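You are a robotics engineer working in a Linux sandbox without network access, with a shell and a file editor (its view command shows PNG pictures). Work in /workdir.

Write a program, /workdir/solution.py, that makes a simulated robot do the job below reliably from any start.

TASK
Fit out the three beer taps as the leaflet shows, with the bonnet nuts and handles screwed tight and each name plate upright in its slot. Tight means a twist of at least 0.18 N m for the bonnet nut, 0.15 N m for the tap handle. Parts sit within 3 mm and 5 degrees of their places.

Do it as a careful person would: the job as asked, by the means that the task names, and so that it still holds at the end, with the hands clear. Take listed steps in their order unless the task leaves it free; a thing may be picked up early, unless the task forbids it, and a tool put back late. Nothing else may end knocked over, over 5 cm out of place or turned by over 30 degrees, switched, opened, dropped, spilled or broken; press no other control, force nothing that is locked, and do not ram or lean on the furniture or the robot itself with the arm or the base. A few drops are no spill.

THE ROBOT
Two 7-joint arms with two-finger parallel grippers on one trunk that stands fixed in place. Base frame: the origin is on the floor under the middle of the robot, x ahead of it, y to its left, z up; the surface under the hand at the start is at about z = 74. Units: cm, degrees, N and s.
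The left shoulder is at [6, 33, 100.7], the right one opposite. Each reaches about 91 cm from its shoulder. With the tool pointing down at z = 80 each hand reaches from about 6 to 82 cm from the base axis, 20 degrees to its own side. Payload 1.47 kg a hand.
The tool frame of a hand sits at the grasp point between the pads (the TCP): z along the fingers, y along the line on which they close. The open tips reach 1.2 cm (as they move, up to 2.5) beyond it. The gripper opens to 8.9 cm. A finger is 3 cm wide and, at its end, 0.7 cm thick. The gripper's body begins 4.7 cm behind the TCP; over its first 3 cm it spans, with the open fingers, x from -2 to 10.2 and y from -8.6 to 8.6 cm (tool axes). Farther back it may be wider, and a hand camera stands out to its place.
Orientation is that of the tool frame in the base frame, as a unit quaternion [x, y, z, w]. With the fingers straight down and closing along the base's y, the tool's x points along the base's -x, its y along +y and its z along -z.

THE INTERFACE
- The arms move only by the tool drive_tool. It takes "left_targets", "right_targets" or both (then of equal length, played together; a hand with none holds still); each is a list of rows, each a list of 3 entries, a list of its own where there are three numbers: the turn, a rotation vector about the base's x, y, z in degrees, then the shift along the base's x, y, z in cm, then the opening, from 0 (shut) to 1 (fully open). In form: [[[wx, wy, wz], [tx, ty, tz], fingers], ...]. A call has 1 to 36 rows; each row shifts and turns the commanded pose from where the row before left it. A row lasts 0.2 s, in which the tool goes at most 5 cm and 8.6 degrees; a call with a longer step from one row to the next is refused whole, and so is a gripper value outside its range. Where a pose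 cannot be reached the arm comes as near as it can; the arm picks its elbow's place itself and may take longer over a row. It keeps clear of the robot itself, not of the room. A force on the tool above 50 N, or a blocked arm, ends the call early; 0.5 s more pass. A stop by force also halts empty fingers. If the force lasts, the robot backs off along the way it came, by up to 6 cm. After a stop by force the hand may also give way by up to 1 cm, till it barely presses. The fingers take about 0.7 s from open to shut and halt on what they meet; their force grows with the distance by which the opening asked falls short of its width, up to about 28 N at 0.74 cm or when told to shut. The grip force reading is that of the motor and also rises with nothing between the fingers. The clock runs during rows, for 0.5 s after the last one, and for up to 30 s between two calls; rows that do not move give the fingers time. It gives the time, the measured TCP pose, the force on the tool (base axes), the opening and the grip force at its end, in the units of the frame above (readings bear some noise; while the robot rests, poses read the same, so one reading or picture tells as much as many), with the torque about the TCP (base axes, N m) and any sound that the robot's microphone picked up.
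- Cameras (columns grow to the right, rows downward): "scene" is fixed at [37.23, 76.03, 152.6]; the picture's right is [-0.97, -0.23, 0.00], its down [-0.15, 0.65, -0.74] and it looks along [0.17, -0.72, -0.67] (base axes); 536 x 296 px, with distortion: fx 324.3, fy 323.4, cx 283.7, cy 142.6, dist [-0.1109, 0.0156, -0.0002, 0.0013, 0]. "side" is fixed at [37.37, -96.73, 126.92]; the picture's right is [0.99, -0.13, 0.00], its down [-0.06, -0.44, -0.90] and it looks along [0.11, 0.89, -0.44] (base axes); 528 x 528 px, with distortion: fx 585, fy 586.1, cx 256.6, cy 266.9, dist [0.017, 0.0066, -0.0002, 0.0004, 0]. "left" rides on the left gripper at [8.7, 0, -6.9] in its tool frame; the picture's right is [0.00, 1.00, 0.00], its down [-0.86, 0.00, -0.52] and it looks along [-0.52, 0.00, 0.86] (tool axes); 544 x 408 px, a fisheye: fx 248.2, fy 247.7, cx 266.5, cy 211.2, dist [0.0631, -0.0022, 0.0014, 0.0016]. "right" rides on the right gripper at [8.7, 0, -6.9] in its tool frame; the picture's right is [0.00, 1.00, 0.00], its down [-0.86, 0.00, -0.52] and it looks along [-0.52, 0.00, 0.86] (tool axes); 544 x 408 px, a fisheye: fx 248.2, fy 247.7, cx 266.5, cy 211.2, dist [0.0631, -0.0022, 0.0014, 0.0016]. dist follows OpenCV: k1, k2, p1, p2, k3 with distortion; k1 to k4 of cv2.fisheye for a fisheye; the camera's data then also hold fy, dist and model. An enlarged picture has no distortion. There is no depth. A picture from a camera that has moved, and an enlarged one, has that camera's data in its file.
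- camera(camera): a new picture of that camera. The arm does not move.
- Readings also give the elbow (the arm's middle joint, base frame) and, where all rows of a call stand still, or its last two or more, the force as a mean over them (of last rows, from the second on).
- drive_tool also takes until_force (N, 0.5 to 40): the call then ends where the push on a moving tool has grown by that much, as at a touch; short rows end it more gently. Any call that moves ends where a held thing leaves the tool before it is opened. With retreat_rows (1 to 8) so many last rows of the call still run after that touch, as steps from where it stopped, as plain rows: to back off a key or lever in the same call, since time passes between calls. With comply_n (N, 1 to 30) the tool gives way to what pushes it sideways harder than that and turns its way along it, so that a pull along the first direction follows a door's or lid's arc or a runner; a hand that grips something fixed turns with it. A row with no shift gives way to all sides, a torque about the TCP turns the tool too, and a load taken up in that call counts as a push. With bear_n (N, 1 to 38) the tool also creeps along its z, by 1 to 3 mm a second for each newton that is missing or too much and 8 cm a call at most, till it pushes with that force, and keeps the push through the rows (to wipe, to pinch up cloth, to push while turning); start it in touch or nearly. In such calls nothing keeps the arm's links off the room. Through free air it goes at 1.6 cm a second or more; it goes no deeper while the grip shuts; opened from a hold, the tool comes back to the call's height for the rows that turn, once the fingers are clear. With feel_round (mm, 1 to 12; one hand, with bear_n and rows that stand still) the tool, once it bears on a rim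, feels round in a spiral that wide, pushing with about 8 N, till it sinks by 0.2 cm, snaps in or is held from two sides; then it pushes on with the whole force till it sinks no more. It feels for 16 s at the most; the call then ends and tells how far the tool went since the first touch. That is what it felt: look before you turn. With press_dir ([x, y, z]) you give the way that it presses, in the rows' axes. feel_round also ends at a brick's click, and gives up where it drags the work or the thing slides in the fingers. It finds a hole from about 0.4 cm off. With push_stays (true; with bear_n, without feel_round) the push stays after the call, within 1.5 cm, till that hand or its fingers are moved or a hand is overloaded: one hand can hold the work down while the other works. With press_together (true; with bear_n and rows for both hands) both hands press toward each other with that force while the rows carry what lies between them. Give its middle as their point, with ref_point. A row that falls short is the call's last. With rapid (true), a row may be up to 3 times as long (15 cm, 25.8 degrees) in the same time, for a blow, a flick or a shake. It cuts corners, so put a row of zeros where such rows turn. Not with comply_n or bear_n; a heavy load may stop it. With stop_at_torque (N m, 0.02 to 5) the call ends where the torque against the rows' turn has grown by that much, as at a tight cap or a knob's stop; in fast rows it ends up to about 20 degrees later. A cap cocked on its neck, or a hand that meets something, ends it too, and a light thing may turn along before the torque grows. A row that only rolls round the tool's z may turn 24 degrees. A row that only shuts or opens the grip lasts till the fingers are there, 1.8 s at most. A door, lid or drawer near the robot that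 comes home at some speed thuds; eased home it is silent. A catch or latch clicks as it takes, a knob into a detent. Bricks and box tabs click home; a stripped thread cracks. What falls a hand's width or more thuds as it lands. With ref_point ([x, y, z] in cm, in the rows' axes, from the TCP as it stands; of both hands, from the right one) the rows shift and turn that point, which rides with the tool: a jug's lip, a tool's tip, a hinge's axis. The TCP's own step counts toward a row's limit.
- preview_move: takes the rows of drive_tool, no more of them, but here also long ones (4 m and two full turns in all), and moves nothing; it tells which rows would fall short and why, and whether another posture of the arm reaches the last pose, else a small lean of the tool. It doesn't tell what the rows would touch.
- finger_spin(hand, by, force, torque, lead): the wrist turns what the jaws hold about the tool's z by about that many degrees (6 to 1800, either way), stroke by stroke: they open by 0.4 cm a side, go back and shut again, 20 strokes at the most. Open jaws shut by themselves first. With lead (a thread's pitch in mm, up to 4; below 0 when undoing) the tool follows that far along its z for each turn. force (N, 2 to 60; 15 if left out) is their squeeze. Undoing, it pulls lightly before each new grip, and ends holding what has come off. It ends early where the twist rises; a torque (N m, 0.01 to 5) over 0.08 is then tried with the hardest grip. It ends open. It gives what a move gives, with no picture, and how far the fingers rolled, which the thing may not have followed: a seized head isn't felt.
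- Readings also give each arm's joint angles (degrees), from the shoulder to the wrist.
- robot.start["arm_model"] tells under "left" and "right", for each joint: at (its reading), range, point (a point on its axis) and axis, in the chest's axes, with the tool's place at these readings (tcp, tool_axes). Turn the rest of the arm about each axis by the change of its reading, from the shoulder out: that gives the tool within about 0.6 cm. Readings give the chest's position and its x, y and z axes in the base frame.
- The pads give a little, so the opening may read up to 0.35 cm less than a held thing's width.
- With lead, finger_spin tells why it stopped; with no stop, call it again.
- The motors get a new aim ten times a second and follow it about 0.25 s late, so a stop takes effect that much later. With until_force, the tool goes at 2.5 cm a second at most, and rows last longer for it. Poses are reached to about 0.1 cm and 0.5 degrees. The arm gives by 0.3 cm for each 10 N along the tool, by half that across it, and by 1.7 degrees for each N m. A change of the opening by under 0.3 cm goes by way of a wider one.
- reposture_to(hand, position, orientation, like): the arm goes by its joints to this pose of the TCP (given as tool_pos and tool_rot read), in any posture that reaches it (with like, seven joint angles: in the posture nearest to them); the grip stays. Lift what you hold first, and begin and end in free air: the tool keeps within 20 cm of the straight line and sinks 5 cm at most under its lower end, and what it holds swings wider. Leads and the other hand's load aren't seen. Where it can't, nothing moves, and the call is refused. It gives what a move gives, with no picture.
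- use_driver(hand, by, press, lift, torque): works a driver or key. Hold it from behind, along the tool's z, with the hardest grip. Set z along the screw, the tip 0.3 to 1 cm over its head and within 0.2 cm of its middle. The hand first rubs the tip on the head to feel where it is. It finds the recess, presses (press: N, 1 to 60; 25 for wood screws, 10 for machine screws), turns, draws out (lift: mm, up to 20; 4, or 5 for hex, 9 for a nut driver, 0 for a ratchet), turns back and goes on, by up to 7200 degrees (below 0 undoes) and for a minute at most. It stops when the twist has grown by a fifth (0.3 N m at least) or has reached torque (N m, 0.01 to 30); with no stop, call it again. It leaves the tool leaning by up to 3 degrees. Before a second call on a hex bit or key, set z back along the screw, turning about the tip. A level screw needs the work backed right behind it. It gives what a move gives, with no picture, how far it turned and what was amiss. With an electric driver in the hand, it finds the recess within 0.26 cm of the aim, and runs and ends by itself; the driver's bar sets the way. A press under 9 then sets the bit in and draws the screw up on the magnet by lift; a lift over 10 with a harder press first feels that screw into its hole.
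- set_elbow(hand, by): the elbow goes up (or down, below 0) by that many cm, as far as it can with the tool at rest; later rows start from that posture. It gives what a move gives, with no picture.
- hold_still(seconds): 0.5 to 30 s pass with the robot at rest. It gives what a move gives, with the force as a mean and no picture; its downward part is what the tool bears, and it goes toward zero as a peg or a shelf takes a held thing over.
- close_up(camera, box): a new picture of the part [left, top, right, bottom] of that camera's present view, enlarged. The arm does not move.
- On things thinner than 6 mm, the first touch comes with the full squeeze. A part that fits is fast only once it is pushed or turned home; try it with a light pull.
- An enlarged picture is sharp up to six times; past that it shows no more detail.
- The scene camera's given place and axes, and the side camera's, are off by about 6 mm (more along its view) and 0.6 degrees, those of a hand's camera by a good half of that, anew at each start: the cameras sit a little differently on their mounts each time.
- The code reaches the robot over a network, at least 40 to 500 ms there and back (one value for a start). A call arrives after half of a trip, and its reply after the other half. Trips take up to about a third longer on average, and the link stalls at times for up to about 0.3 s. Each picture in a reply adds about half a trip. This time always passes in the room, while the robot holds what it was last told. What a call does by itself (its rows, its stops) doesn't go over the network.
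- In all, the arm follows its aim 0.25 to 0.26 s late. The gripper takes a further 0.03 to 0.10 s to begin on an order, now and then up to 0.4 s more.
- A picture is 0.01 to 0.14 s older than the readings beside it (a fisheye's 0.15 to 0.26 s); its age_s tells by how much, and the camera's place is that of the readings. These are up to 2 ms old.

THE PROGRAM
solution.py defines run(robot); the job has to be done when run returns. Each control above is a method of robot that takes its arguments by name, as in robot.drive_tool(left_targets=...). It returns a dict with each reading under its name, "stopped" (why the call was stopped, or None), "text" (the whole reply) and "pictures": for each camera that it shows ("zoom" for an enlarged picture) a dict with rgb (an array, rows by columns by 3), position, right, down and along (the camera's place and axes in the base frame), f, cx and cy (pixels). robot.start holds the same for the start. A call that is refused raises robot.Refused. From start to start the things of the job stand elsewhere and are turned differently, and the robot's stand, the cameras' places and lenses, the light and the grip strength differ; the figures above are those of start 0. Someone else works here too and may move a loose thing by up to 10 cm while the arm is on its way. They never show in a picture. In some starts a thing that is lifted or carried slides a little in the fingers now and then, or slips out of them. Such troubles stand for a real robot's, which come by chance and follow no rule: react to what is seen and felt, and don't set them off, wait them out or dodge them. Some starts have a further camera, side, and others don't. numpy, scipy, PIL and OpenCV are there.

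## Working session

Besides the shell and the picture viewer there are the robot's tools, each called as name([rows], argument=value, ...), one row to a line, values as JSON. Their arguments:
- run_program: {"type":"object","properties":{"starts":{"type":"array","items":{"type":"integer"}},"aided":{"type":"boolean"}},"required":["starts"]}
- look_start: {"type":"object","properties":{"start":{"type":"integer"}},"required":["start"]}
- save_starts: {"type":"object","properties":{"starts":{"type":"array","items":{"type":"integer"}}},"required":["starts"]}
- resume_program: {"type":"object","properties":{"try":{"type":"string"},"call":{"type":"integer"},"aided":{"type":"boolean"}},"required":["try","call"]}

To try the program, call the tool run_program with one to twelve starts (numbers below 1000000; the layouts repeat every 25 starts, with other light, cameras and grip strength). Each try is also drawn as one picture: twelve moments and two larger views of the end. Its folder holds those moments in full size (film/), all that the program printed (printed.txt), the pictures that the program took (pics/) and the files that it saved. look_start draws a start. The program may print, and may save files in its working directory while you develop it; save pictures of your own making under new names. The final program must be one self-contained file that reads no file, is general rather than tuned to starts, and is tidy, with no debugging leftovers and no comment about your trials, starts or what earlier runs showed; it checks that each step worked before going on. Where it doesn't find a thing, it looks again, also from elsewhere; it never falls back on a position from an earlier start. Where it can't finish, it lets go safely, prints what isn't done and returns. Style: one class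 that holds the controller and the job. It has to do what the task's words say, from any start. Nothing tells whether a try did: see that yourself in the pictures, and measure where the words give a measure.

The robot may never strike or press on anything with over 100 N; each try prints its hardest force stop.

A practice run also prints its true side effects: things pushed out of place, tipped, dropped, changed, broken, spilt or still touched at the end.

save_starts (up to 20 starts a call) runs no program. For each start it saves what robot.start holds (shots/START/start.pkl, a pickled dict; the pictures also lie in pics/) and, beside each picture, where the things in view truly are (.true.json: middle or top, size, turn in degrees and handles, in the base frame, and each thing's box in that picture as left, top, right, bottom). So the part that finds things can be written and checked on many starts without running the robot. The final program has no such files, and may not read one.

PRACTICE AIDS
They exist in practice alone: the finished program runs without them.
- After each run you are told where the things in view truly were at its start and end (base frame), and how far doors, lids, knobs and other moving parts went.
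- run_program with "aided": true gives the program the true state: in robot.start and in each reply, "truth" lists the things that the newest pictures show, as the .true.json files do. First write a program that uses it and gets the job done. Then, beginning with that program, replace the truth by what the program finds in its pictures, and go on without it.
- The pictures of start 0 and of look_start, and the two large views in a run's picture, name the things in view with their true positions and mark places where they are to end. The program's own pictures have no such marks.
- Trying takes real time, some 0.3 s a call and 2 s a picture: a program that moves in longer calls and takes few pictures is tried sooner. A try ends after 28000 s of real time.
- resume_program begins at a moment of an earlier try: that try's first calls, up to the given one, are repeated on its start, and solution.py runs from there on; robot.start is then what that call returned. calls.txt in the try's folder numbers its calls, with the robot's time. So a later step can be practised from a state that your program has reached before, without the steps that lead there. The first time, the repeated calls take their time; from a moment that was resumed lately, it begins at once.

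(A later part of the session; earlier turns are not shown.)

```bash
cd /workdir; cat lg.sh cl.sh; grep -v -E "REFUSED| = " runs/036_start135/log.txt | cut -c1-150 | grep -v -E "twist|screw" | head -230
```

```text
#!/bin/bash
# lg.sh run start : brief notes
grep -vE '^   #' runs/$1_start$2/log.txt | grep -vE ' (seen|stroke|put|spin) ' | sed -E 's/^#([0-9]+) t[0-9.]+/\1/; s/===== fit_part/=/; s/np.float64//g; s/  +/ /g' | cut -c1-${3:-110} | tr '\n' '|'; echo
#!/bin/bash
# cl.sh run start from to : calls in brief
awk -v a=$3 -v b=$4 '{s=$1; sub("#","",s); if (s+0>=a && s+0<=b) print}' runs/$1_start$2/log.txt | sed -E "s/ t[0-9.]+ / /; s/cpu[0-9.]+ //; s/drive_ //; s/ +/ /g; s/'//g; s/M\[[^]]*\] //; s/\[(stopped in|\]).*//; s/until_force/uf/; s/, press_dir: \[0, 0, -1\]//; s/the commanded pose is now.*//; s/stopped in row/SR/; s/\((left|right) hand\)//; s/\{\} //" | cut -c1-${5:-190}
   #1 t8.0 cpu0.1 drive_ r rows36 {} rel[ 34.81 -48.04 105.88] z[ 0.  0. -1.] op8.89 F[0.0, -0.9, 0.1] M[-0.03, 0.01, 0.0] j[ -9 -31 -14 130  -7  81  
   #2 t10.5 cpu0.0 drive_ r rows8 {} rel[ 34.   -52.09 105.85] z[ 0.  0. -1.] op8.89 F[1.4, -0.8, 0.2] M[-0.03, 0.0, 0.06] j[-20 -28 -11 128  -5  80 1
   #3 t14.9 cpu0.0 drive_ l rows18 {} rel[ 36.24  46.85 103.2 ] z[ 0.28 -0.31 -0.91] op8.89 F[0.3, -0.5, -0.2] M[0.0, 0.01, -0.02] j[  0 -39 -32 139  
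   #5 t18.5 cpu0.0 drive_ l rows10 {} rel[ 65.94  41.92 105.48] z[ 0.31 -0.   -0.95] op8.89 F[0.3, 0.7, 0.2] M[0.01, -0.03, 0.01] j[  5  11 -16  95   
   #7 t21.7 cpu0.0 drive_ l rows9 {} rel[ 67.78  14.87 105.97] z[ 0.25 -0.12 -0.96] op8.89 F[-0.6, -0.7, 0.0] M[0.01, -0.01, 0.05] j[18 21 -4 80  5 64
   #9 t26.1 cpu0.0 drive_ l rows15 {} rel[ 42.25  15.75 103.86] z[-0.04 -0.31 -0.95] op8.89 F[0.9, -0.4, 0.5] M[0.0, 0.02, 0.02] j[  18  -18   -2  126
   #11 t29.7 cpu0.1 drive_ l rows11 {} rel[ 33.94  52.04 106.07] z[ 0.  0. -1.] op8.89 F[0.1, 0.4, 0.4] M[-0.02, -0.01, -0.02] j[  -5  -30  -22  128  
   #12 t36.4 cpu0.0 drive_ r rows29 {} rel[ 36.14 -46.76 103.15] z[ 0.27  0.32 -0.91] op8.89 F[-0.3, -0.2, -0.5] M[0.02, 0.02, -0.01] j[ 33 -62 -51 13
   #14 t39.9 cpu0.0 drive_ r rows10 {} rel[ 66.13 -41.96 105.67] z[ 0.31  0.   -0.95] op8.89 F[0.4, 0.4, 0.7] M[0.03, 0.01, 0.01] j[ 46  24 -69  93  3
   #16 t43.1 cpu0.0 drive_ r rows9 {} rel[ 67.69 -14.93 105.86] z[ 0.25  0.12 -0.96] op8.89 F[0.1, -0.7, 0.1] M[-0.02, 0.0, -0.02] j[ 57  31 -58  79  
   #18 t47.8 cpu0.0 drive_ r rows15 {} rel[ 42.28 -15.76 103.85] z[-0.04  0.31 -0.95] op8.89 F[-0.4, -0.6, -0.8] M[0.02, 0.02, 0.01] j[ 75 -31 -49 126
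   #20 t51.9 cpu1.3 drive_ r rows7 {} rel[-14.49  -9.13  21.45] z[ 0.47  0.38 -0.8 ] op8.89 F[0.2, 0.6, -0.4] M[-0.01, -0.01, 0.0] j[ 123  -17 -104  1
   #23 t60.0 cpu0.2 drive_ r rows26 {} rel[-4.96 -5.27 27.24] z[ 0.21  0.02 -0.98] op8.89 F[-0.4, 0.7, -1.0] M[-0.04, 0.02, 0.0] j[ 169  -45 -122   66
   #26 t65.8 cpu0.0 drive_ r rows15 {} rel[ -8.14 -13.84  26.08] z[ 0.29  0.27 -0.92] op8.89 F[-0.4, 0.4, 0.4] M[0.02, 0.01, 0.04] j[ 140  -24 -122  1
   #29 t70.0 cpu0.0 drive_ r rows7 {} rel[-28.6  -13.75  34.04] z[ 0.29  0.27 -0.92] op8.89 F[-0.5, 1.0, -0.2] M[0.01, -0.01, 0.0] j[ 138   39 -138  1
   #30 t73.8 cpu0.0 repost r rows0 {} rel[-28.55 -13.77  34.04] z[ 0.  0. -1.] op8.89 F[-0.3, 1.1, -1.2] M[-0.05, -0.05, -0.01] j[ 21 -10   0 109   0 
   #31 t76.9 cpu0.0 drive_ r rows11 {} rel[-40.59 -47.95  31.89] z[-0.01 -0.   -1.  ] op8.89 F[-0.4, 0.1, 0.3] M[0.0, 0.01, -0.02] j[  4 -32 -28 127 -
   #32 t80.8 cpu0.0 drive_ l rows15 {} rel[-14.44   9.2   21.34] z[ 0.47 -0.38 -0.8 ] op8.89 F[-0.4, -0.2, -0.2] M[0.02, 0.02, -0.01] j[  31   10   -3
   #35 t87.3 cpu0.0 drive_ l rows19 {} rel[-4.78  5.17 27.35] z[ 0.21 -0.02 -0.98] op8.89 F[-0.4, -0.2, 0.5] M[-0.01, -0.02, -0.02] j[ 41  48 -29  47 
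   #38 t93.1 cpu0.0 drive_ l rows15 {} rel[-8.14 13.81 26.  ] z[ 0.29 -0.28 -0.92] op8.89 F[0.0, -0.5, -0.4] M[-0.03, 0.01, -0.01] j[ 58  26 -48  94  
#40 t94.5 free handle [ 2.5  19.    4.75]
   #41 t107.8 cpu9.7 drive_ l rows11 {} rel[-2.04 17.09 15.36] z[ 0.49  0.12 -0.86] op8.89 F[0.2, -0.3, 0.4] M[0.03, -0.01, 0.0] j[ 67  54 -62  92  46
   #44 t112.3 cpu0.1 drive_ l rows8 {} rel[ 2.45 20.57 16.5 ] z[ 0.08 -0.23 -0.97] op8.89 F[-0.6, -0.1, -0.3] M[-0.02, 0.02, 0.02] j[ 23  62 -38  42  
#46 t113.6 seen handle  0.96 moved [ 0.18 -0.31  0.1 ] [-0.06 -0.    0.02] true None
#46 t113.6 seen handle  0.96 moved [ 0.18 -0.31  0.1 ] [-0.06 -0.    0.02] true None
   #47 t132.3 cpu10.1 drive_ l rows36 {} rel[ 1.78 17.87 17.1 ] z[ 0.19  0.18 -0.97] op3.9 F[-0.2, -0.5, -0.3] M[0.01, -0.01, 0.03] j[  26   58  -18  
#48 t132.3 seen handle  0.93 moved [ 0.02 -0.04 -0.01] [-0.02 -0.01  0.02] true None
   #49 t134.8 cpu0.1 drive_ l rows5 {'until_force': 6} rel[ 2.18 18.14 14.79] z[ 0.19  0.18 -0.97] op3.9 F[0.0, 0.8, -0.4] M[-0.03, 0.02, 0.0] j[  26 
   #50 t137.2 cpu0.0 drive_ l rows8 {'until_force': 6} rel[ 2.92 18.81 11.04] z[ 0.18  0.18 -0.97] op3.9 F[-0.5, -0.2, -0.1] M[0.01, -0.02, 0.01] j[  
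   #51 t138.4 cpu0.0 drive_ l rows1 {'until_force': 6} rel[ 2.99 18.89 10.62] z[ 0.18  0.18 -0.97] op3.9 F[0.1, 0.4, -0.1] M[0.02, -0.01, 0.02] j[  25
   #52 t139.4 cpu0.0 drive_ l rows1 {'until_force': 6} rel[ 2.93 18.91 10.42] z[ 0.18  0.18 -0.97] op3.9 F[0.9, 0.3, -0.1] M[-0.01, 0.0, -0.01] j[  25
   #53 t140.5 cpu0.0 drive_ l rows1 {'until_force': 6} rel[ 2.95 18.93 10.53] z[ 0.18  0.18 -0.97] op3.9 F[0.9, 0.3, 0.7] M[0.01, 0.04, 0.02] j[  25  
   #54 t141.9 cpu0.0 drive_ l rows1 {} rel[ 2.99 19.01 10.5 ] z[ 0.18  0.18 -0.97] op2.74 F[0.4, -0.6, 0.5] M[-0.01, -0.03, -0.01] j[  25   63  -17   
   #55 t144.5 cpu0.0 drive_ l rows4 {'until_force': 12} rel[ 2.97 19.02 14.56] z[ 0.18  0.18 -0.97] op0.02 F[0.2, -0.6, -0.3] M[0.0, 0.02, 0.02] j[  2
#55 t144.5 SETBACK the handle did not come up
   #56 t145.5 cpu0.0 drive_ l rows4 {} rel[ 2.92 19.05 14.45] z[ 0.18  0.18 -0.97] op0.02 F[-0.3, -0.1, 0.3] M[-0.02, -0.03, -0.03] j[  24   62  -16  
   #57 t147.8 cpu0.0 drive_ l rows7 {} rel[-4.25 30.83 23.41] z[-0.05 -0.4  -0.92] op0.02 F[-0.2, -0.5, 0.7] M[0.0, -0.01, -0.02] j[  -3   41    0   6
   #59 t150.4 cpu0.0 drive_ l rows6 {} rel[-4.56 16.69 24.5 ] z[-0.02 -0.06 -1.  ] op0.02 F[-0.3, -0.3, -0.3] M[0.03, 0.06, 0.01] j[  18   48   -5   4
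   #61 t154.6 cpu0.0 drive_ l rows14 {} rel[ 0.23 16.61 27.56] z[ 0.19 -0.08 -0.98] op0.02 F[0.4, 0.1, -0.1] M[-0.02, 0.01, 0.0] j[ 25  49 -21  42  18
   #63 t157.2 cpu0.0 drive_ l rows6 {} rel[-0.2 31.  26.3] z[ 0.22 -0.38 -0.9 ] op0.02 F[-0.6, 0.1, -0.1] M[0.0, 0.0, -0.04] j[  8  35 -16  69  35  68
   #65 t162.0 cpu0.6 drive_ l rows14 {} rel[-4.01 27.99  7.24] z[ 0.76 -0.23 -0.6 ] op0.02 F[0.4, -0.4, 0.5] M[0.01, 0.0, -0.02] j[  32   36  -25  107
   #68 t167.7 cpu0.2 drive_ l rows14 {} rel[-3.32 28.12  8.08] z[ 0.66 -0.43 -0.62] op0.02 F[0.7, 0.0, -0.1] M[0.02, 0.01, 0.01] j[  2  34   4 106 110
#70 t169.0 seen handle  0.98 moved [-0.7  -0.02 -0.03] [ 0.4   0.4  -5.63] true None
#70 t169.0 seen handle  0.98 moved [-0.7  -0.02 -0.03] [ 0.4   0.4  -5.63] true None
#70 t169.0 free handle [ 5.11 24.12  1.22]
   #71 t191.0 cpu17.4 drive_ l rows16 {} rel[-0.56 22.9  11.7 ] z[ 0.11 -0.18 -0.98] op0.02 F[-0.4, 0.7, -0.3] M[0.0, 0.02, 0.01] j[ 16  46 -11  70  2
   #72 t192.6 cpu0.0 drive_ l rows4 {'until_force': 6} rel[-0.16 22.31  9.8 ] z[ 0.1  -0.18 -0.98] op0.02 F[0.5, 0.3, -0.4] M[0.0, 0.0, -0.03] j[ 16  
   #73 t195.1 cpu0.0 drive_ l rows8 {'until_force': 6} rel[ 0.12 21.54  6.02] z[ 0.1  -0.18 -0.98] op0.02 F[-0.4, 0.2, -0.3] M[-0.01, 0.02, -0.02] j[ 
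   #74 t196.1 cpu0.0 drive_ l rows1 {'until_force': 6} rel[ 0.21 21.5   5.57] z[ 0.1  -0.18 -0.98] op0.02 F[1.0, 0.9, -0.3] M[0.0, -0.01, 0.0] j[ 17  
   #75 t197.2 cpu0.0 drive_ l rows1 {'until_force': 6} rel[ 0.19 21.56  5.48] z[ 0.1  -0.18 -0.98] op0.02 F[-1.1, 0.0, -0.8] M[0.01, 0.01, 0.0] j[ 17 
   #76 t199.6 cpu0.0 drive_ l rows8 {'until_force': 2.5} rel[ 0.18 21.58  4.4 ] z[ 0.1  -0.18 -0.98] op0.02 F[0.2, 0.1, -0.2] M[-0.01, -0.01, 0.0] j[ 
#76 t199.6 touch False [ 0.    0.06 -0.47] [0.43 0.25 0.  ] [-4.94 -2.59  3.64] [ 0.1  -0.18 -0.98]
   #77 t200.9 cpu0.0 drive_ l rows2 {'until_force': 12} rel[ 0.6  21.79  4.39] z[ 0.1  -0.18 -0.98] op0.02 F[0.8, -0.3, -0.8] M[-0.05, 0.0, -0.01] j[ 
   #78 t202.4 cpu0.0 drive_ l rows3 {'until_force': 12} rel[ 0.22 21.66  5.52] z[ 0.1  -0.18 -0.98] op0.02 F[-0.6, -0.7, -0.6] M[-0.01, 0.02, 0.0] j[ 
   #79 t204.0 cpu0.0 drive_ l rows4 {} rel[-0.36 22.55 10.5 ] z[ 0.1  -0.18 -0.98] op0.02 F[0.8, -0.5, 0.9] M[0.02, 0.03, 0.04] j[ 17  48 -12  70  22 
   #80 t207.2 cpu0.1 drive_ l rows11 {} rel[-10.06  33.87   9.43] z[ 0.81 -0.49 -0.33] op0.02 F[-0.9, 0.5, 0.3] M[-0.03, 0.04, 0.01] j[ -28   27   21 
   #83 t214.6 cpu0.4 drive_ l rows21 {} rel[-4.38 23.25  7.43] z[ 0.77  0.13 -0.62] op0.02 F[-1.3, 0.7, 0.3] M[0.0, -0.01, 0.03] j[ 25  44   3 107  63
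#85 t215.9 seen handle  0.99 moved [-0.36 -0.2  -0.04] [-0.42  0.18 -0.35] true None
#85 t215.9 seen handle  0.99 moved [-0.36 -0.2  -0.04] [-0.42  0.18 -0.35] true None
#85 t215.9 free handle [ 5.2  24.12  1.15]
   #86 t231.3 cpu11.8 drive_ l rows11 {} rel[-28.79  23.37  33.93] z[ 0.77  0.13 -0.62] op0.02 F[0.0, -0.9, -0.8] M[-0.02, -0.02, 0.02] j[  36  -13   
   #87 t235.1 cpu0.0 repost l rows0 {} rel[-28.8   23.35  33.96] z[ 0.  0. -1.] op0.02 F[0.5, -0.5, 0.1] M[0.03, 0.04, 0.03] j[ 19 -11   0 110   0  80
   #88 t239.9 cpu0.0 drive_ l rows20 {} rel[-0.58 22.81 11.58] z[ 0.11 -0.18 -0.98] op0.02 F[-0.3, 0.4, 0.0] M[0.0, -0.02, 0.0] j[ 16  46 -11  71  20 
   #89 t241.6 cpu0.0 drive_ l rows4 {'until_force': 6} rel[-0.16 22.3   9.85] z[ 0.1  -0.18 -0.98] op0.02 F[0.8, 0.0, 0.9] M[-0.02, -0.01, 0.02] j[ 16
   #90 t244.3 cpu0.0 drive_ l rows9 {'until_force': 6} rel[ 0.2  21.64  5.83] z[ 0.1  -0.19 -0.98] op0.02 F[0.4, 0.3, -0.4] M[0.0, -0.03, 0.0] j[ 16  
   #91 t245.5 cpu0.0 drive_ l rows1 {'until_force': 6} rel[ 0.21 21.53  5.52] z[ 0.11 -0.18 -0.98] op0.02 F[-0.1, 0.2, -0.2] M[-0.02, -0.01, 0.0] j[ 1
   #92 t246.5 cpu0.0 drive_ l rows1 {'until_force': 6} rel[ 0.22 21.52  5.3 ] z[ 0.1  -0.18 -0.98] op0.02 F[0.7, -1.1, 0.1] M[-0.02, 0.04, -0.02] j[ 1
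   #93 t248.8 cpu0.0 drive_ l rows7 {'until_force': 2.5} rel[ 0.31 21.51  4.27] z[ 0.1  -0.19 -0.98] op0.02 F[0.1, -0.2, -0.5] M[0.02, 0.02, -0.03] j[
#93 t248.8 touch False [ 0.05 -0.01 -0.49] [0.43 0.25 0.  ] [-4.95 -2.6   3.62] [ 0.1  -0.18 -0.98]
   #94 t250.0 cpu0.0 drive_ l rows2 {'until_force': 12} rel[ 0.77 21.8   4.22] z[ 0.1  -0.19 -0.98] op0.02 F[-0.8, 0.9, -0.4] M[0.02, 0.0, 0.01] j[ 16
   #95 t251.5 cpu0.0 drive_ l rows3 {'until_force': 12} rel[ 0.42 21.52  5.46] z[ 0.1  -0.19 -0.98] op0.02 F[-0.6, -0.4, 0.1] M[-0.04, 0.0, 0.02] j[ 1
   #96 t253.2 cpu0.0 drive_ l rows4 {} rel[-0.09 22.48 10.37] z[ 0.11 -0.18 -0.98] op0.02 F[0.6, 0.4, -1.2] M[-0.03, -0.02, -0.02] j[ 16  48 -11  69  
   #97 t255.3 cpu0.1 drive_ l rows6 {} rel[-5.46 28.12 17.5 ] z[ 0.51 -0.13 -0.85] op0.02 F[0.1, -0.6, -0.4] M[-0.03, -0.03, -0.02] j[ 22  20 -14 114 
   #100 t265.5 cpu0.1 drive_ l rows36 {} rel[ 3.71 24.85 12.66] z[ 0.25  0.06 -0.97] op0.02 F[0.2, -0.2, 0.0] M[0.0, 0.02, 0.04] j[  -4   53   26   63
#102 t266.9 seen handle  0.98 moved [-0.49 -0.25  0.14] [-0.77 -0.08 -0.18] true None
#102 t266.9 seen handle  0.98 moved [-0.49 -0.25  0.14] [-0.77 -0.08 -0.18] true None
#102 t266.9 free handle [ 5.18 24.16  1.23]
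   #103 t289.5 cpu15.8 drive_ l rows27 {} rel[ 2.43 23.81 11.72] z[ 0.11  0.18 -0.98] op0.02 F[-0.5, 0.3, -0.3] M[0.03, -0.02, 0.0] j[18 60 -9 45 -4 7
   #104 t291.4 cpu0.0 drive_ l rows5 {'until_force': 6} rel[ 2.57 24.3   9.77] z[ 0.1   0.18 -0.98] op0.02 F[0.2, 1.2, -1.3] M[0.01, 0.02, -0.03] j[17
   #105 t294.0 cpu0.0 drive_ l rows9 {'until_force': 6} rel[ 3.04 25.    5.8 ] z[ 0.1   0.18 -0.98] op0.02 F[-0.2, -0.7, 0.6] M[-0.02, -0.01, -0.03] j
   #106 t295.1 cpu0.0 drive_ l rows1 {'until_force': 6} rel[ 3.03 25.16  5.42] z[ 0.1   0.18 -0.98] op0.02 F[0.1, -0.6, -0.3] M[-0.03, 0.0, -0.01] j[1
   #107 t296.1 cpu0.0 drive_ l rows1 {'until_force': 6} rel[ 3.06 25.1   5.32] z[ 0.1   0.18 -0.98] op0.02 F[-0.7, -0.3, 0.2] M[0.0, 0.01, 0.0] j[16 6
   #108 t298.6 cpu0.0 drive_ l rows8 {'until_force': 2.5} rel[ 3.08 25.12  4.14] z[ 0.1   0.18 -0.98] op0.02 F[0.5, 0.8, 0.2] M[0.02, -0.01, -0.03] j[
#108 t298.6 touch False [ 0.02 -0.01 -0.57] [ 0.43 -0.25  0.  ] [-2.12  0.97  3.48] [ 0.1   0.18 -0.98]
   #109 t299.8 cpu0.0 drive_ l rows2 {'until_force': 12} rel[ 3.5  24.86  4.14] z[ 0.1   0.18 -0.98] op0.02 F[0.6, -0.8, 0.6] M[-0.01, -0.02, -0.05] j
   #110 t301.3 cpu0.0 drive_ l rows3 {'until_force': 12} rel[ 3.14 25.02  5.31] z[ 0.1   0.18 -0.98] op0.02 F[0.8, -0.3, -0.2] M[-0.03, -0.01, 0.01] j
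   #111 t303.1 cpu0.0 drive_ l rows4 {} rel[ 2.64 24.13 10.22] z[ 0.1   0.18 -0.98] op0.02 F[-0.3, -0.7, -0.5] M[-0.04, 0.0, 0.01] j[17 62 -9 44 -4 71
   #112 t306.0 cpu0.1 drive_ l rows9 {} rel[-9.74 26.32 14.18] z[ 0.78 -0.03 -0.63] op0.02 F[0.1, -0.7, 0.4] M[-0.03, -0.05, -0.01] j[ 52  27 -45 135 
   #115 t311.5 cpu0.2 drive_ l rows13 {} rel[-4.33 21.12  6.88] z[ 0.77  0.25 -0.59] op0.02 F[-0.5, -0.7, 0.3] M[0.01, 0.01, 0.01] j[ 69  61 -61 114 -
#117 t312.8 seen handle  0.98 moved [-0.46  0.2  -0.03] [ 0.15 -0.11  0.03] true None
#117 t312.8 seen handle  0.98 moved [-0.46  0.2  -0.03] [ 0.15 -0.11  0.03] true None
#117 t312.8 free handle [ 4.64 49.51  1.24]
   #118 t325.1 cpu8.1 drive_ l rows14 {} rel[-5.92 46.03  4.6 ] z[ 0.89  0.24 -0.39] op0.02 F[0.2, -0.8, -0.8] M[0.02, 0.0, 0.01] j[ 42  76 -58 123   
   #121 t329.7 cpu0.2 drive_ l rows8 {} rel[-1.31 40.82  6.55] z[ 0.46  0.69 -0.56] op0.02 F[-0.5, 0.2, -0.2] M[0.0, -0.04, 0.0] j[ 54  67 -60 100  -6
#123 t331.0 seen handle  0.98 moved [ 0.15  0.33 -0.19] [-0.06 -0.47 -4.74] true None
#123 t331.0 seen handle  0.98 moved [ 0.15  0.33 -0.19] [-0.06 -0.47 -4.74] true None
   #124 t342.9 cpu8.3 drive_ l rows11 {} rel[-28.69  40.72  34.02] z[ 0.46  0.69 -0.56] op0.02 F[-1.0, -0.4, 0.3] M[0.03, 0.01, -0.02] j[ 135   53 -13
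   #125 t346.9 cpu0.0 repost l rows0 {} rel[-28.71  40.73  34.02] z[-0. -0. -1.] op0.02 F[0.4, 0.2, 0.0] M[-0.01, -0.01, 0.01] j[ -6 -15   0 114   0  
   #126 t351.2 cpu0.0 drive_ l rows17 {} rel[ 5.77 49.06  9.79] z[ 0.24 -0.08 -0.97] op3.87 F[0.4, -0.5, 0.5] M[0.0, 0.03, 0.03] j[ -7  59  -8  52  17
#127 t351.2 seen handle  1.00 moved [ 0.15 -0.03 -0.25] [-0.42 -1.39  0.12] true None
   #128 t353.9 cpu0.2 drive_ l rows6 {'until_force': 6} rel[ 6.49 48.98  7.19] z[ 0.25 -0.07 -0.97] op3.87 F[0.4, -1.0, -0.2] M[0.03, 0.01, -0.02] j[ 
   #129 t356.3 cpu0.0 drive_ l rows8 {'until_force': 6} rel[ 7.49 48.74  3.52] z[ 0.25 -0.08 -0.96] op3.87 F[0.4, -0.2, 0.1] M[-0.02, 0.05, 0.01] j[ -
   #130 t357.6 cpu0.0 drive_ l rows2 {'until_force': 6} rel[ 7.54 48.6   2.86] z[ 0.24 -0.07 -0.97] op3.87 F[-0.3, -0.1, 0.6] M[-0.02, -0.03, 0.0] j[ 
   #131 t359.0 cpu0.0 drive_ l rows1 {} rel[ 7.56 48.55  2.91] z[ 0.24 -0.07 -0.97] op2.77 F[-1.1, -0.3, -0.1] M[-0.01, 0.02, 0.0] j[ -7  72  -8  40  
   #132 t361.5 cpu0.0 drive_ l rows4 {'until_force': 12} rel[ 7.58 48.61  6.89] z[ 0.25 -0.07 -0.97] op2.77 F[-0.6, 0.2, -1.1] M[0.04, 0.01, -0.03] j[
   #133 t367.1 cpu0.2 drive_ l rows23 {} rel[-25.6    1.58   6.22] z[-0.2  -0.11 -0.97] op2.77 F[-0.4, 0.0, -0.1] M[0.0, 0.0, 0.03] j[ 15  35  24 100 
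< truncated lines 114-124 >
...   32   1
#146 t395.9 seen rail  0.87 moved [ 0.32 -0.11 -0.01] [-0.12 -0.48 -0.76] true None
#146 t395.9 seen rail  0.87 moved [ 0.32 -0.11 -0.01] [-0.12 -0.48 -0.76] true None
#146 t395.9 blockers [('washer', array([-18.,  22.,   0.])), ('collar', array([-19.,  16.,   1.]))]
   #147 t434.4 cpu49.0 drive_ l rows36 {} rel[-18.45  16.05   9.15] z[ 0.14  0.08 -0.99] op3.93 F[0.3, -0.6, -0.2] M[0.0, -0.01, -0.03] j[ 32  21  -8 
   #148 t437.1 cpu0.0 drive_ l rows9 {} rel[-18.4   19.09   8.57] z[ 0.02  0.03 -1.  ] op3.93 F[0.0, -0.3, -0.3] M[0.01, 0.04, 0.0] j[ 34  23 -14 113 
   #151 t442.3 cpu0.1 drive_ l rows12 {} rel[-24.08  18.     5.34] z[ 0.48  0.41 -0.78] op3.93 F[0.7, 0.3, 0.3] M[0.03, 0.0, 0.01] j[ 62  21 -28 131 -
#153 t443.7 seen washer  0.98 moved [-0.08 -0.1  -0.02] [-0. -0. -0.] true None
#153 t443.7 seen washer  0.98 moved [-0.08 -0.1  -0.02] [-0. -0. -0.] true None
   #154 t449.8 cpu2.1 drive_ l rows13 {} rel[-40.69  55.95  31.87] z[-0.  0. -1.] op3.93 F[-0.2, 0.9, -0.3] M[0.0, -0.04, -0.01] j[ 39 -51 -47 125 -35
   #155 t454.4 cpu0.0 drive_ r rows19 {} rel[-18.13  20.4    9.74] z[-0.01  0.26 -0.97] op2.74 F[-0.3, 0.2, 0.2] M[-0.02, -0.02, 0.02] j[ 37  48   6  
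#156 t454.4 seen washer  1.00 moved [0.   0.15 0.01] [ 0.01 -0.   -0.  ] true None
   #157 t457.1 cpu0.1 drive_ r rows6 {'until_force': 6} rel[-18.2   21.21   7.4 ] z[ 0.    0.26 -0.97] op2.74 F[-1.1, 0.1, 0.0] M[0.02, -0.04, 0.02] j
   #158 t459.8 cpu0.0 drive_ r rows9 {'until_force': 6} rel[-18.23  22.14   3.44] z[-0.    0.26 -0.97] op2.74 F[0.1, 0.1, -0.4] M[0.01, 0.02, -0.01] j
   #159 t460.8 cpu0.0 drive_ r rows1 {'until_force': 6} rel[-18.16  22.39   3.09] z[-0.    0.26 -0.97] op2.74 F[0.2, 0.4, -0.1] M[-0.01, 0.02, -0.01] 
   #160 t462.1 cpu0.0 drive_ r rows1 {} rel[-18.16  22.36   3.05] z[ 0.    0.26 -0.97] op1.65 F[0.3, 0.5, -0.1] M[0.0, 0.01, -0.01] j[ 39  57   6  67 
   #161 t464.5 cpu0.0 drive_ r rows4 {'until_force': 12} rel[-18.22  22.32   7.04] z[ 0.    0.26 -0.97] op1.65 F[-0.2, 0.2, -0.3] M[-0.02, 0.0, 0.0] j
   #162 t469.1 cpu0.1 drive_ r rows18 {} rel[-25.9  -29.93   6.23] z[-0.    0.26 -0.97] op1.65 F[1.1, -1.0, 0.5] M[0.01, -0.01, -0.01] j[ -1  10  -6 1
#163 t469.1 seen washer held 1.00 moved [0.01 0.1  0.01] [-1.4  -0.02  0.  ] true None
   #164 t470.7 cpu0.0 drive_ r rows1 {'until_force': 6} rel[-25.91 -29.87   6.16] z[ 0.    0.26 -0.97] op1.65 F[-0.1, -0.3, -0.4] M[0.0, -0.03, 0.02] 
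   #165 t474.1 cpu0.0 drive_ r rows13 {'until_force': 3} rel[-25.84 -29.86   3.03] z[-0.    0.26 -0.97] op1.65 F[0.2, -0.3, 0.1] M[-0.02, -0.01, -0.01
   #166 t475.4 cpu0.0 drive_ r rows1 {} rel[-25.91 -29.79   3.04] z[-0.01  0.26 -0.96] op2.81 F[0.0, 0.4, 1.1] M[0.01, -0.01, 0.0] j[ -1  15  -5 135  
   #167 t477.1 cpu0.0 drive_ r rows4 {} rel[-25.87 -31.14   7.85] z[-0.01  0.26 -0.96] op2.81 F[-0.2, 0.4, 0.4] M[0.02, -0.02, -0.01] j[ -2   9  -7 13
   #168 t480.1 cpu0.1 drive_ r rows10 {} rel[-40.69 -48.01  32.11] z[ 0.  0. -1.] op2.81 F[0.3, 0.6, 0.4] M[-0.02, -0.01, -0.01] j[-15 -29 -15 127  -7
   #169 t484.1 cpu0.0 drive_ l rows14 {} rel[-24.25  15.82   7.76] z[ 0.32 -0.16 -0.93] op3.93 F[0.6, -0.4, 0.0] M[0.0, 0.02, 0.0] j[ 75  16 -45 139  
   #172 t488.3 cpu0.1 drive_ l rows7 {} rel[-25.39  11.74   5.49] z[ 0.48  0.41 -0.78] op3.93 F[0.2, 0.3, 0.0] M[-0.01, -0.01, -0.01] j[110  56 -68 12
#174 t489.7 seen collar  0.99 moved [-0.08  0.04  0.  ] [-0.   -0.01 -0.  ] true None
#174 t489.7 seen collar  0.99 moved [-0.08  0.04  0.  ] [-0.   -0.01 -0.  ] true None
   #175 t494.5 cpu1.7 drive_ l rows9 {} rel[-28.67  11.73  33.97] z[ 0.47  0.42 -0.78] op3.93 F[-0.8, 0.4, 0.0] M[0.0, 0.0, 0.02] j[ 134   46 -108  11
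   #176 t498.1 cpu0.0 repost l rows0 {} rel[-28.65  11.74  34.03] z[-0. -0. -1.] op3.93 F[0.7, -1.1, 0.2] M[0.03, 0.03, -0.02] j[ 49  -1 -16  99   0  
   #177 t501.5 cpu0.0 drive_ l rows13 {} rel[-40.84  56.1   32.1 ] z[-0.  0. -1.] op3.93 F[-0.9, -0.2, -0.1] M[0.0, 0.0, -0.03] j[ 27 -42 -43 126 -27 
   #178 t506.0 cpu0.0 drive_ r rows18 {} rel[-19.39  15.88   9.63] z[ 0.   -0.01 -1.  ] op2.97 F[-0.6, 0.5, 0.1] M[-0.02, 0.04, 0.02] j[ 29  49  21  6
#179 t506.0 seen collar  0.99 moved [0.03 0.15 0.01] [-0.    0.   -0.01] true None
   #180 t508.5 cpu0.1 drive_ r rows5 {'until_force': 6} rel[-19.29  16.     7.26] z[ 0.   -0.01 -1.  ] op2.97 F[0.3, -0.2, -0.2] M[0.04, 0.02, 0.0] j[
   #181 t511.1 cpu0.0 drive_ r rows9 {'until_force': 6} rel[-19.49  16.1    3.27] z[ 0.    0.01 -1.  ] op2.97 F[1.1, -0.3, -0.4] M[0.02, -0.01, -0.02]
   #182 t512.2 cpu0.0 drive_ r rows1 {'until_force': 6} rel[-19.32  16.08   2.89] z[ 0.  0. -1.] op2.97 F[-0.4, 0.6, -1.1] M[-0.02, 0.03, 0.03] j[ 30 
   #183 t513.2 cpu0.0 drive_ r rows1 {'until_force': 6} rel[-19.34  16.08   2.79] z[ 0.  0. -1.] op2.97 F[0.0, -1.0, -0.7] M[0.02, -0.01, 0.0] j[ 30  
   #184 t514.7 cpu0.0 drive_ r rows1 {} rel[-19.34  16.08   2.8 ] z[ 0. -0. -1.] op1.84 F[0.2, 0.6, -0.1] M[0.0, -0.03, 0.05] j[ 30  55  19  70 -18  5
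   #185 t517.2 cpu0.0 drive_ r rows4 {'until_force': 12} rel[-19.35  16.12   6.82] z[ 0. -0. -1.] op1.84 F[-0.5, 0.1, -0.5] M[0.01, 0.01, -0.01] j[ 30
   #186 t521.3 cpu0.1 drive_ r rows16 {} rel[-13.87 -36.03   5.69] z[ 0.  0. -1.] op1.84 F[-0.2, 0.1, -0.2] M[0.01, 0.03, 0.02] j[-21  29  15 108 -10 
#187 t521.3 seen collar held 0.92 moved [ 0.04  0.04 -0.09] [ 1.93 -0.08 -0.  ] true None
   #188 t525.3 cpu0.0 drive_ r rows12 {'until_force': 3} rel[-14.02 -36.1    2.78] z[ 0.  0. -1.] op1.84 F[-0.1, 0.5, 0.7] M[-0.02, -0.02, 0.03] j[-20
   #189 t526.5 cpu0.0 drive_ r rows1 {} rel[-14.02 -36.1    2.78] z[ 0.  0. -1.] op2.96 F[-0.1, 0.2, 0.9] M[0.0, -0.02, -0.01] j[-20  32  14 109 -11  
   #190 t528.2 cpu0.0 drive_ r rows4 {} rel[-14.08 -36.09   7.81] z[ 0. -0. -1.] op2.96 F[-0.2, -0.2, 0.9] M[0.03, 0.0, -0.03] j[-21  27  15 108  -9  
#190 t528.2 free rail [-6.69  5.89  0.79]
   #191 t533.2 cpu2.0 drive_ r rows11 {} rel[-40.67 -48.2   32.01] z[-0.01  0.   -1.  ] op2.96 F[0.3, 0.5, 1.2] M[0.02, 0.0, 0.0] j[-37 -27   2 127   
   #192 t537.2 cpu0.0 drive_ l rows15 {} rel[-6.42 20.79  9.47] z[ 0.01 -0.   -1.  ] op6.54 F[0.4, 0.1, 0.2] M[0.02, 0.02, -0.01] j[ 36  45 -30  79  2
#193 t537.2 seen rail  1.00 moved [ 0.03 -0.08  0.02] [ 0.03 -0.    0.01] true None
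   #194 t539.8 cpu0.1 drive_ l rows6 {'until_force': 6} rel[-6.58 20.8   6.89] z[ 0.01  0.   -1.  ] op6.54 F[0.4, 0.7, -0.2] M[0.05, 0.02, 0.01] j[ 36
   #195 t542.3 cpu0.0 drive_ l rows8 {'until_force': 6} rel[-6.46 20.8   3.07] z[ 0.01  0.   -1.  ] op6.54 F[0.4, -0.1, -1.1] M[0.0, -0.02, 0.01] j[ 3
   #196 t543.5 cpu0.0 drive_ l rows2 {'until_force': 6} rel[-6.46 20.78  2.53] z[ 0. -0. -1.] op6.54 F[-0.5, 0.4, -0.2] M[0.01, -0.02, 0.06] j[ 35  52
   #197 t545.5 cpu0.0 drive_ l rows1 {} rel[-6.48 20.77  2.53] z[ 0. -0. -1.] op5.39 F[-0.2, 0.8, -0.2] M[-0.1, 0.06, -0.03] j[ 35  52 -29  81  28  55
   #198 t561.5 cpu0.0 drive_ l rows36 {'until_force': 10} rel[-17.97  41.97  11.37] z[-0.01  0.28 -0.96] op5.39 F[0.2, 0.1, -1.1] M[0.08, -0.03, -0.02
   #199 t567.3 cpu0.0 drive_ l rows17 {'until_force': 10} rel[-19.59  40.74   2.55] z[-0.  0. -1.] op5.39 F[0.6, -0.2, -1.3] M[-0.01, -0.04, -0.09] j[
   #200 t568.6 cpu0.0 drive_ l rows1 {} rel[-19.59  40.75   2.54] z[-0.  0. -1.] op6.48 F[-0.3, 0.4, -0.3] M[0.03, 0.02, -0.03] j[ 32  29 -36 122  28 
   #201 t570.2 cpu0.0 drive_ l rows4 {} rel[-19.68  40.76   7.58] z[-0.  0. -1.] op6.48 F[-0.1, 0.4, 1.1] M[0.03, -0.02, 0.05] j[ 35  22 -41 122  21  
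   #202 t572.6 cpu0.1 drive_ l rows7 {} rel[-14.7   25.37  17.61] z[-0.22  0.06 -0.97] op6.48 F[-0.5, -0.8, -0.4] M[-0.02, -0.01, -0.01] j[ 40  35 -38
   #205 t576.7 cpu0.1 drive_ l rows7 {} rel[-21.9   17.7   15.42] z[ 0.19  0.51 -0.84] op6.48 F[-0.5, 0.7, -0.6] M[0.04, 0.03, 0.01] j[ 81  26 -52 112
#207 t578.1 seen rail  0.97 moved [-0.02  0.09  0.14] [-0.46  0.25 -0.13] true None
#207 t578.1 seen rail  0.97 moved [-0.02  0.09  0.14] [-0.46  0.25 -0.13] true None
   #208 t582.4 cpu0.4 drive_ l rows13 {} rel[-40.72  56.01  32.02] z[ 0.    0.01 -1.  ] op6.48 F[-0.7, 1.0, -0.3] M[-0.02, -0.03, 0.02] j[ 51 -62 -49 
   #209 t587.3 cpu0.0 drive_ r rows20 {} rel[-18.18  22.34   8.99] z[-0.04  0.5  -0.87] op6.56 F[-0.5, -0.2, 0.7] M[-0.01, 0.01, 0.01] j[ 18  52  31  
#210 t587.3 seen rail  0.95 moved [ 0.02  0.05 -0.05] [ 0.11  0.02 -0.01] true None
   #211 t590.0 cpu0.1 drive_ r rows6 {'until_force': 6} rel[-18.29  23.42   6.6 ] z[-0.04  0.5  -0.87] op6.56 F[-0.2, 0.0, -0.5] M[0.02, 0.02, -0.02] 
   #212 t592.6 cpu0.0 drive_ r rows8 {'until_force': 6} rel[-18.35  25.54   3.33] z[-0.04  0.5  -0.87] op6.56 F[0.6, -0.5, 0.3] M[0.0, -0.02, 0.01] j[
   #213 t593.7 cpu0.0 drive_ r rows1 {'until_force': 6} rel[-18.33  25.68   2.89] z[-0.04  0.5  -0.87] op6.56 F[-0.2, -0.1, -0.8] M[-0.01, -0.02, 0.02
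   #214 t594.7 cpu0.0 drive_ r rows1 {'until_force': 6} rel[-18.4   25.76   2.77] z[-0.04  0.49 -0.87] op6.56 F[0.4, 0.1, -0.3] M[-0.01, 0.01, -0.02] 
   #215 t596.7 cpu0.0 drive_ r rows1 {} rel[-18.38  25.74   2.8 ] z[-0.05  0.5  -0.87] op5.4 F[-1.2, -0.6, -0.3] M[-0.03, 0.02, 0.0] j[ 24  62  28  70
   #216 t599.2 cpu0.0 drive_ r rows4 {'until_force': 12} rel[-18.43  25.73   6.81] z[-0.05  0.5  -0.87] op5.4 F[0.1, -0.3, -1.6] M[-0.02, -0.01, 0.04]
#216 t599.2 SETBACK no free way for the right arm
   #217 t601.6 cpu0.0 drive_ r rows4 {'until_force': 12} rel[-18.39  25.74  10.86] z[-0.05  0.5  -0.87] op5.4 F[0.6, -0.4, -2.4] M[-0.02, 0.0, 0.02] j
   #218 t603.6 cpu0.3 drive_ r rows4 {} rel[-20.1   32.66   5.69] z[-0.04  0.49 -0.87] op5.4 F[0.2, -1.2, -1.7] M[-0.02, 0.05, 0.0] j[ 35  69  26  51 
#219 t603.6 seen rail held 0.84 moved [ 0.05 -0.02  0.01] [-0.3  -0.28 -0.06] true None
   #220 t605.2 cpu0.0 drive_ r rows1 {'until_force': 6} rel[-20.01  32.74   5.83] z[-0.04  0.49 -0.87] op5.4 F[-0.1, 0.2, -2.1] M[-0.02, 0.0, 0.0] j[ 
   #221 t608.7 cpu0.0 drive_ r rows13 {'until_force': 3} rel[-19.97  32.78   2.76] z[-0.05  0.5  -0.86] op5.4 F[-0.5, -0.3, -2.2] M[0.0, 0.0, 0.05] j[
   #222 t610.5 cpu0.0 drive_ r rows1 {} rel[-19.97  32.79   2.75] z[-0.05  0.5  -0.87] op6.59 F[-0.3, -0.7, -0.6] M[0.06, 0.01, 0.0] j[ 36  72  26  48
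   #223 t612.1 cpu0.0 drive_ r rows4 {} rel[-20.08  32.75   7.67] z[-0.05  0.5  -0.87] op6.59 F[0.2, -0.1, 0.2] M[-0.04, -0.03, 0.01] j[ 35  67  26  5
   #224 t617.4 cpu0.1 drive_ r rows22 {} rel[-40.69 -48.07  32.28] z[ 0.    0.01 -1.  ] op6.59 F[0.5, 0.3, -0.3] M[-0.04, 0.0, 0.0] j[-29 -27  -4 127 
   #225 t620.5 cpu0.0 drive_ l rows11 {} rel[-14.46  33.02  17.17] z[-0.34  0.03 -0.94] op6.48 F[0.2, 0.6, 0.9] M[0.0, 0.0, 0.04] j[ 145  -54 -113   7
   #228 t624.9 cpu0.1 drive_ l rows8 {} rel[-23.81  24.77  15.65] z[ 0.2   0.51 -0.84] op6.48 F[-0.4, 1.1, 0.8] M[0.01, 0.02, -0.02] j[ 140  -28 -102 
#230 t626.3 seen rail  0.99 moved [ 0.1   0.03 -0.09] [-0.12 -0.29 -0.12] true None
#230 t626.3 seen rail  0.99 moved [ 0.1   0.03 -0.09] [-0.12 -0.29 -0.12] true None
   #231 t629.5 cpu0.4 drive_ l rows7 {} rel[-28.67  24.78  33.87] z[ 0.2   0.51 -0.84] op6.48 F[-0.1, 0.6, 0.0] M[0.01, -0.01, 0.01] j[112 -25 -62 110
   #232 t632.4 cpu0.0 repost l rows0 {} rel[-28.65  24.75  33.83] z[-0. -0. -1.] op6.48 F[0.0, 0.1, 0.0] M[0.02, 0.02, 0.01] j[ 17 -12   0 111   0  81
   #233 t635.2 cpu0.0 drive_ l rows10 {} rel[-40.84  55.96  32.09] z[-0. -0. -1.] op6.48 F[0.8, -0.5, 0.0] M[-0.01, -0.01, 0.01] j[ -1 -31 -25 127 -13
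   #234 t640.3 cpu0.0 drive_ r rows21 {} rel[-19.56  29.48   8.83] z[-0.04  0.49 -0.87] op6.59 F[0.0, 1.0, 0.3] M[-0.01, 0.01, 0.0] j[ 30  60  27  63 
#235 t640.3 seen rail  1.00 moved [-0.04  0.09  0.04] [0.13 0.01 0.03] true None
   #236 t642.8 cpu0.1 drive_ r rows5 {'until_force': 6} rel[-19.83  30.44   6.8 ] z[-0.04  0.5  -0.87] op6.59 F[0.6, -0.1, -0.4] M[-0.04, -0.01, 0.04]
   #237 t645.5 cpu0.0 drive_ r rows9 {'until_force': 6} rel[-19.96  32.63   3.25] z[-0.04  0.49 -0.87] op6.59 F[-0.1, 1.0, -0.6] M[0.0, -0.01, -0.02] 
   #238 t646.5 cpu0.0 drive_ r rows1 {'until_force': 6} rel[-19.95  32.82   2.93] z[-0.04  0.5  -0.87] op6.59 F[-0.3, 0.7, 0.7] M[0.0, -0.02, -0.03] j
   #239 t648.2 cpu0.0 drive_ r rows1 {} rel[-19.94  32.81   2.95] z[-0.04  0.5  -0.87] op5.43 F[0.5, 0.2, 0.3] M[0.25, -0.03, 0.07] j[ 36  72  25  50 
   #240 t650.7 cpu0.0 drive_ r rows4 {'until_force': 12} rel[-19.96  32.8    6.97] z[-0.04  0.5  -0.87] op5.43 F[0.7, -0.5, -1.7] M[-0.05, 0.01, -0.03
   #241 t655.1 cpu0.1 drive_ r rows17 {} rel[ 0.14 -0.2  15.77] z[-0.    0.5  -0.86] op5.43 F[-0.8, -0.4, -0.2] M[-0.02, -0.01, 0.04] j[  5  63  26  4
#242 t655.1 seen rail held 0.79 moved [ 0.02 -0.03  0.  ] [-0.07  0.61 -0.04] true None
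   #243 t657.0 cpu0.4 drive_ r rows1 {'until_force': 6} rel[ 0.03 -0.13 15.58] z[-0.    0.5  -0.86] op5.43 F[0.2, -0.5, -2.1] M[0.01, 0.0, -0.02] j[  
   #244 t658.1 cpu0.0 drive_ r rows1 {'until_force': 6} rel[-0.01 -0.3  15.62] z[ 0.01  0.5  -0.87] op5.43 F[0.9, -0.5, -1.9] M[0.0, 0.0, 0.0] j[  4  
   #245 t661.3 cpu0.0 drive_ r rows12 {'until_force': 4} rel[-0.1  -0.31 12.96] z[ 0.01  0.5  -0.86] op5.43 F[0.6, -0.5, 1.2] M[0.0, 0.03, 0.0] j[  4 
#245 t661.3 put rail [-0.07 -0.06  0.01]
   #246 t662.8 cpu0.0 drive_ r rows1 {} rel[-0.1  -0.31 12.95] z[ 0.01  0.5  -0.86] op6.55 F[-0.3, -0.7, -0.4] M[-0.02, -0.01, 0.01] j[  4  62  26  49
   #247 t664.4 cpu0.0 drive_ r rows4 {} rel[-0.08 -0.36 17.96] z[ 0.01  0.5  -0.87] op6.55 F[0.3, 0.0, 0.7] M[0.01, 0.01, 0.02] j[  5  60  25  43   8 
#248 t664.4 seen rail  0.96 moved [-0.06 -0.04 -0.05] [0.14 1.15 0.05] true None
#248 t664.4 free handle [-7.16 29.71  1.24]
   #249 t669.4 cpu0.2 drive_ r rows17 {} rel[-40.68 -48.05  31.99] z[-0.01  0.   -1.  ] op6.55 F[0.0, -0.6, 0.1] M[0.0, -0.01, 0.03] j[-38 -27   3 127
   #250 t672.9 cpu0.0 drive_ l rows13 {} rel[-10.41  28.16  12.45] z[ 0.35  0.02 -0.94] op6.48 F[-0.2, -0.8, 0.3] M[0.02, 0.03, 0.0] j[ 16  19  -7 118
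   #253 t682.9 cpu0.1 drive_ l rows36 {} rel[-7.93 24.96 12.06] z[ 0.18  0.36 -0.92] op6.48 F[0.4, 0.1, -0.1] M[-0.03, 0.01, -0.01] j[  -3   36   28  
   #254 t685.0 cpu0.0 drive_ l rows6 {} rel[-7.68 24.65 12.  ] z[ 0.15  0.39 -0.91] op6.48 F[0.1, 0.0, -0.2] M[-0.05, -0.02, 0.05] j[  -4   39   31   
#256 t686.3 seen handle  0.97 moved [ 0.2  -0.31  0.89] [0.47 0.43 5.39] true None
#256 t686.3 seen handle  0.97 moved [ 0.2  -0.31  0.89] [0.47 0.43 5.39] true None
   #257 t704.4 cpu10.1 drive_ l rows36 {} rel[-7.63 29.34 10.99] z[ 0.03  0.06 -1.  ] op3.87 F[1.2, 0.6, -0.2] M[-0.02, -0.03, -0.03] j[ 15  34  -8  9
   #258 t707.1 cpu0.0 drive_ l rows9 {} rel[-7.66 30.22 10.67] z[-0.  0. -1.] op3.87 F[-0.2, -0.4, 0.7] M[0.03, -0.01, 0.02] j[ 18  36 -15  88  10  57
#259 t707.1 seen handle  0.81 moved [ 0.31 -0.18 -0.76] [-1.56 -2.66 -0.13] true None
   #260 t709.4 cpu0.4 drive_ l rows3 {} rel[-7.46 30.18 10.68] z[ 0. -0. -1.] op3.87 F[-0.8, 0.4, -0.2] M[-0.01, 0.0, 0.01] j[ 18  36 -15  88  10  57 
#261 t709.4 seen handle  0.86 moved [ 0.07 -0.   -0.18] [-0.56 -0.94  0.09] true None
   #262 t712.2 cpu0.1 drive_ l rows6 {'until_force': 6} rel[-7.29 30.15  7.99] z[ 0. -0. -1.] op3.87 F[-1.1, -0.1, 1.0] M[0.01, 0.02, -0.03] j[ 18  38
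```

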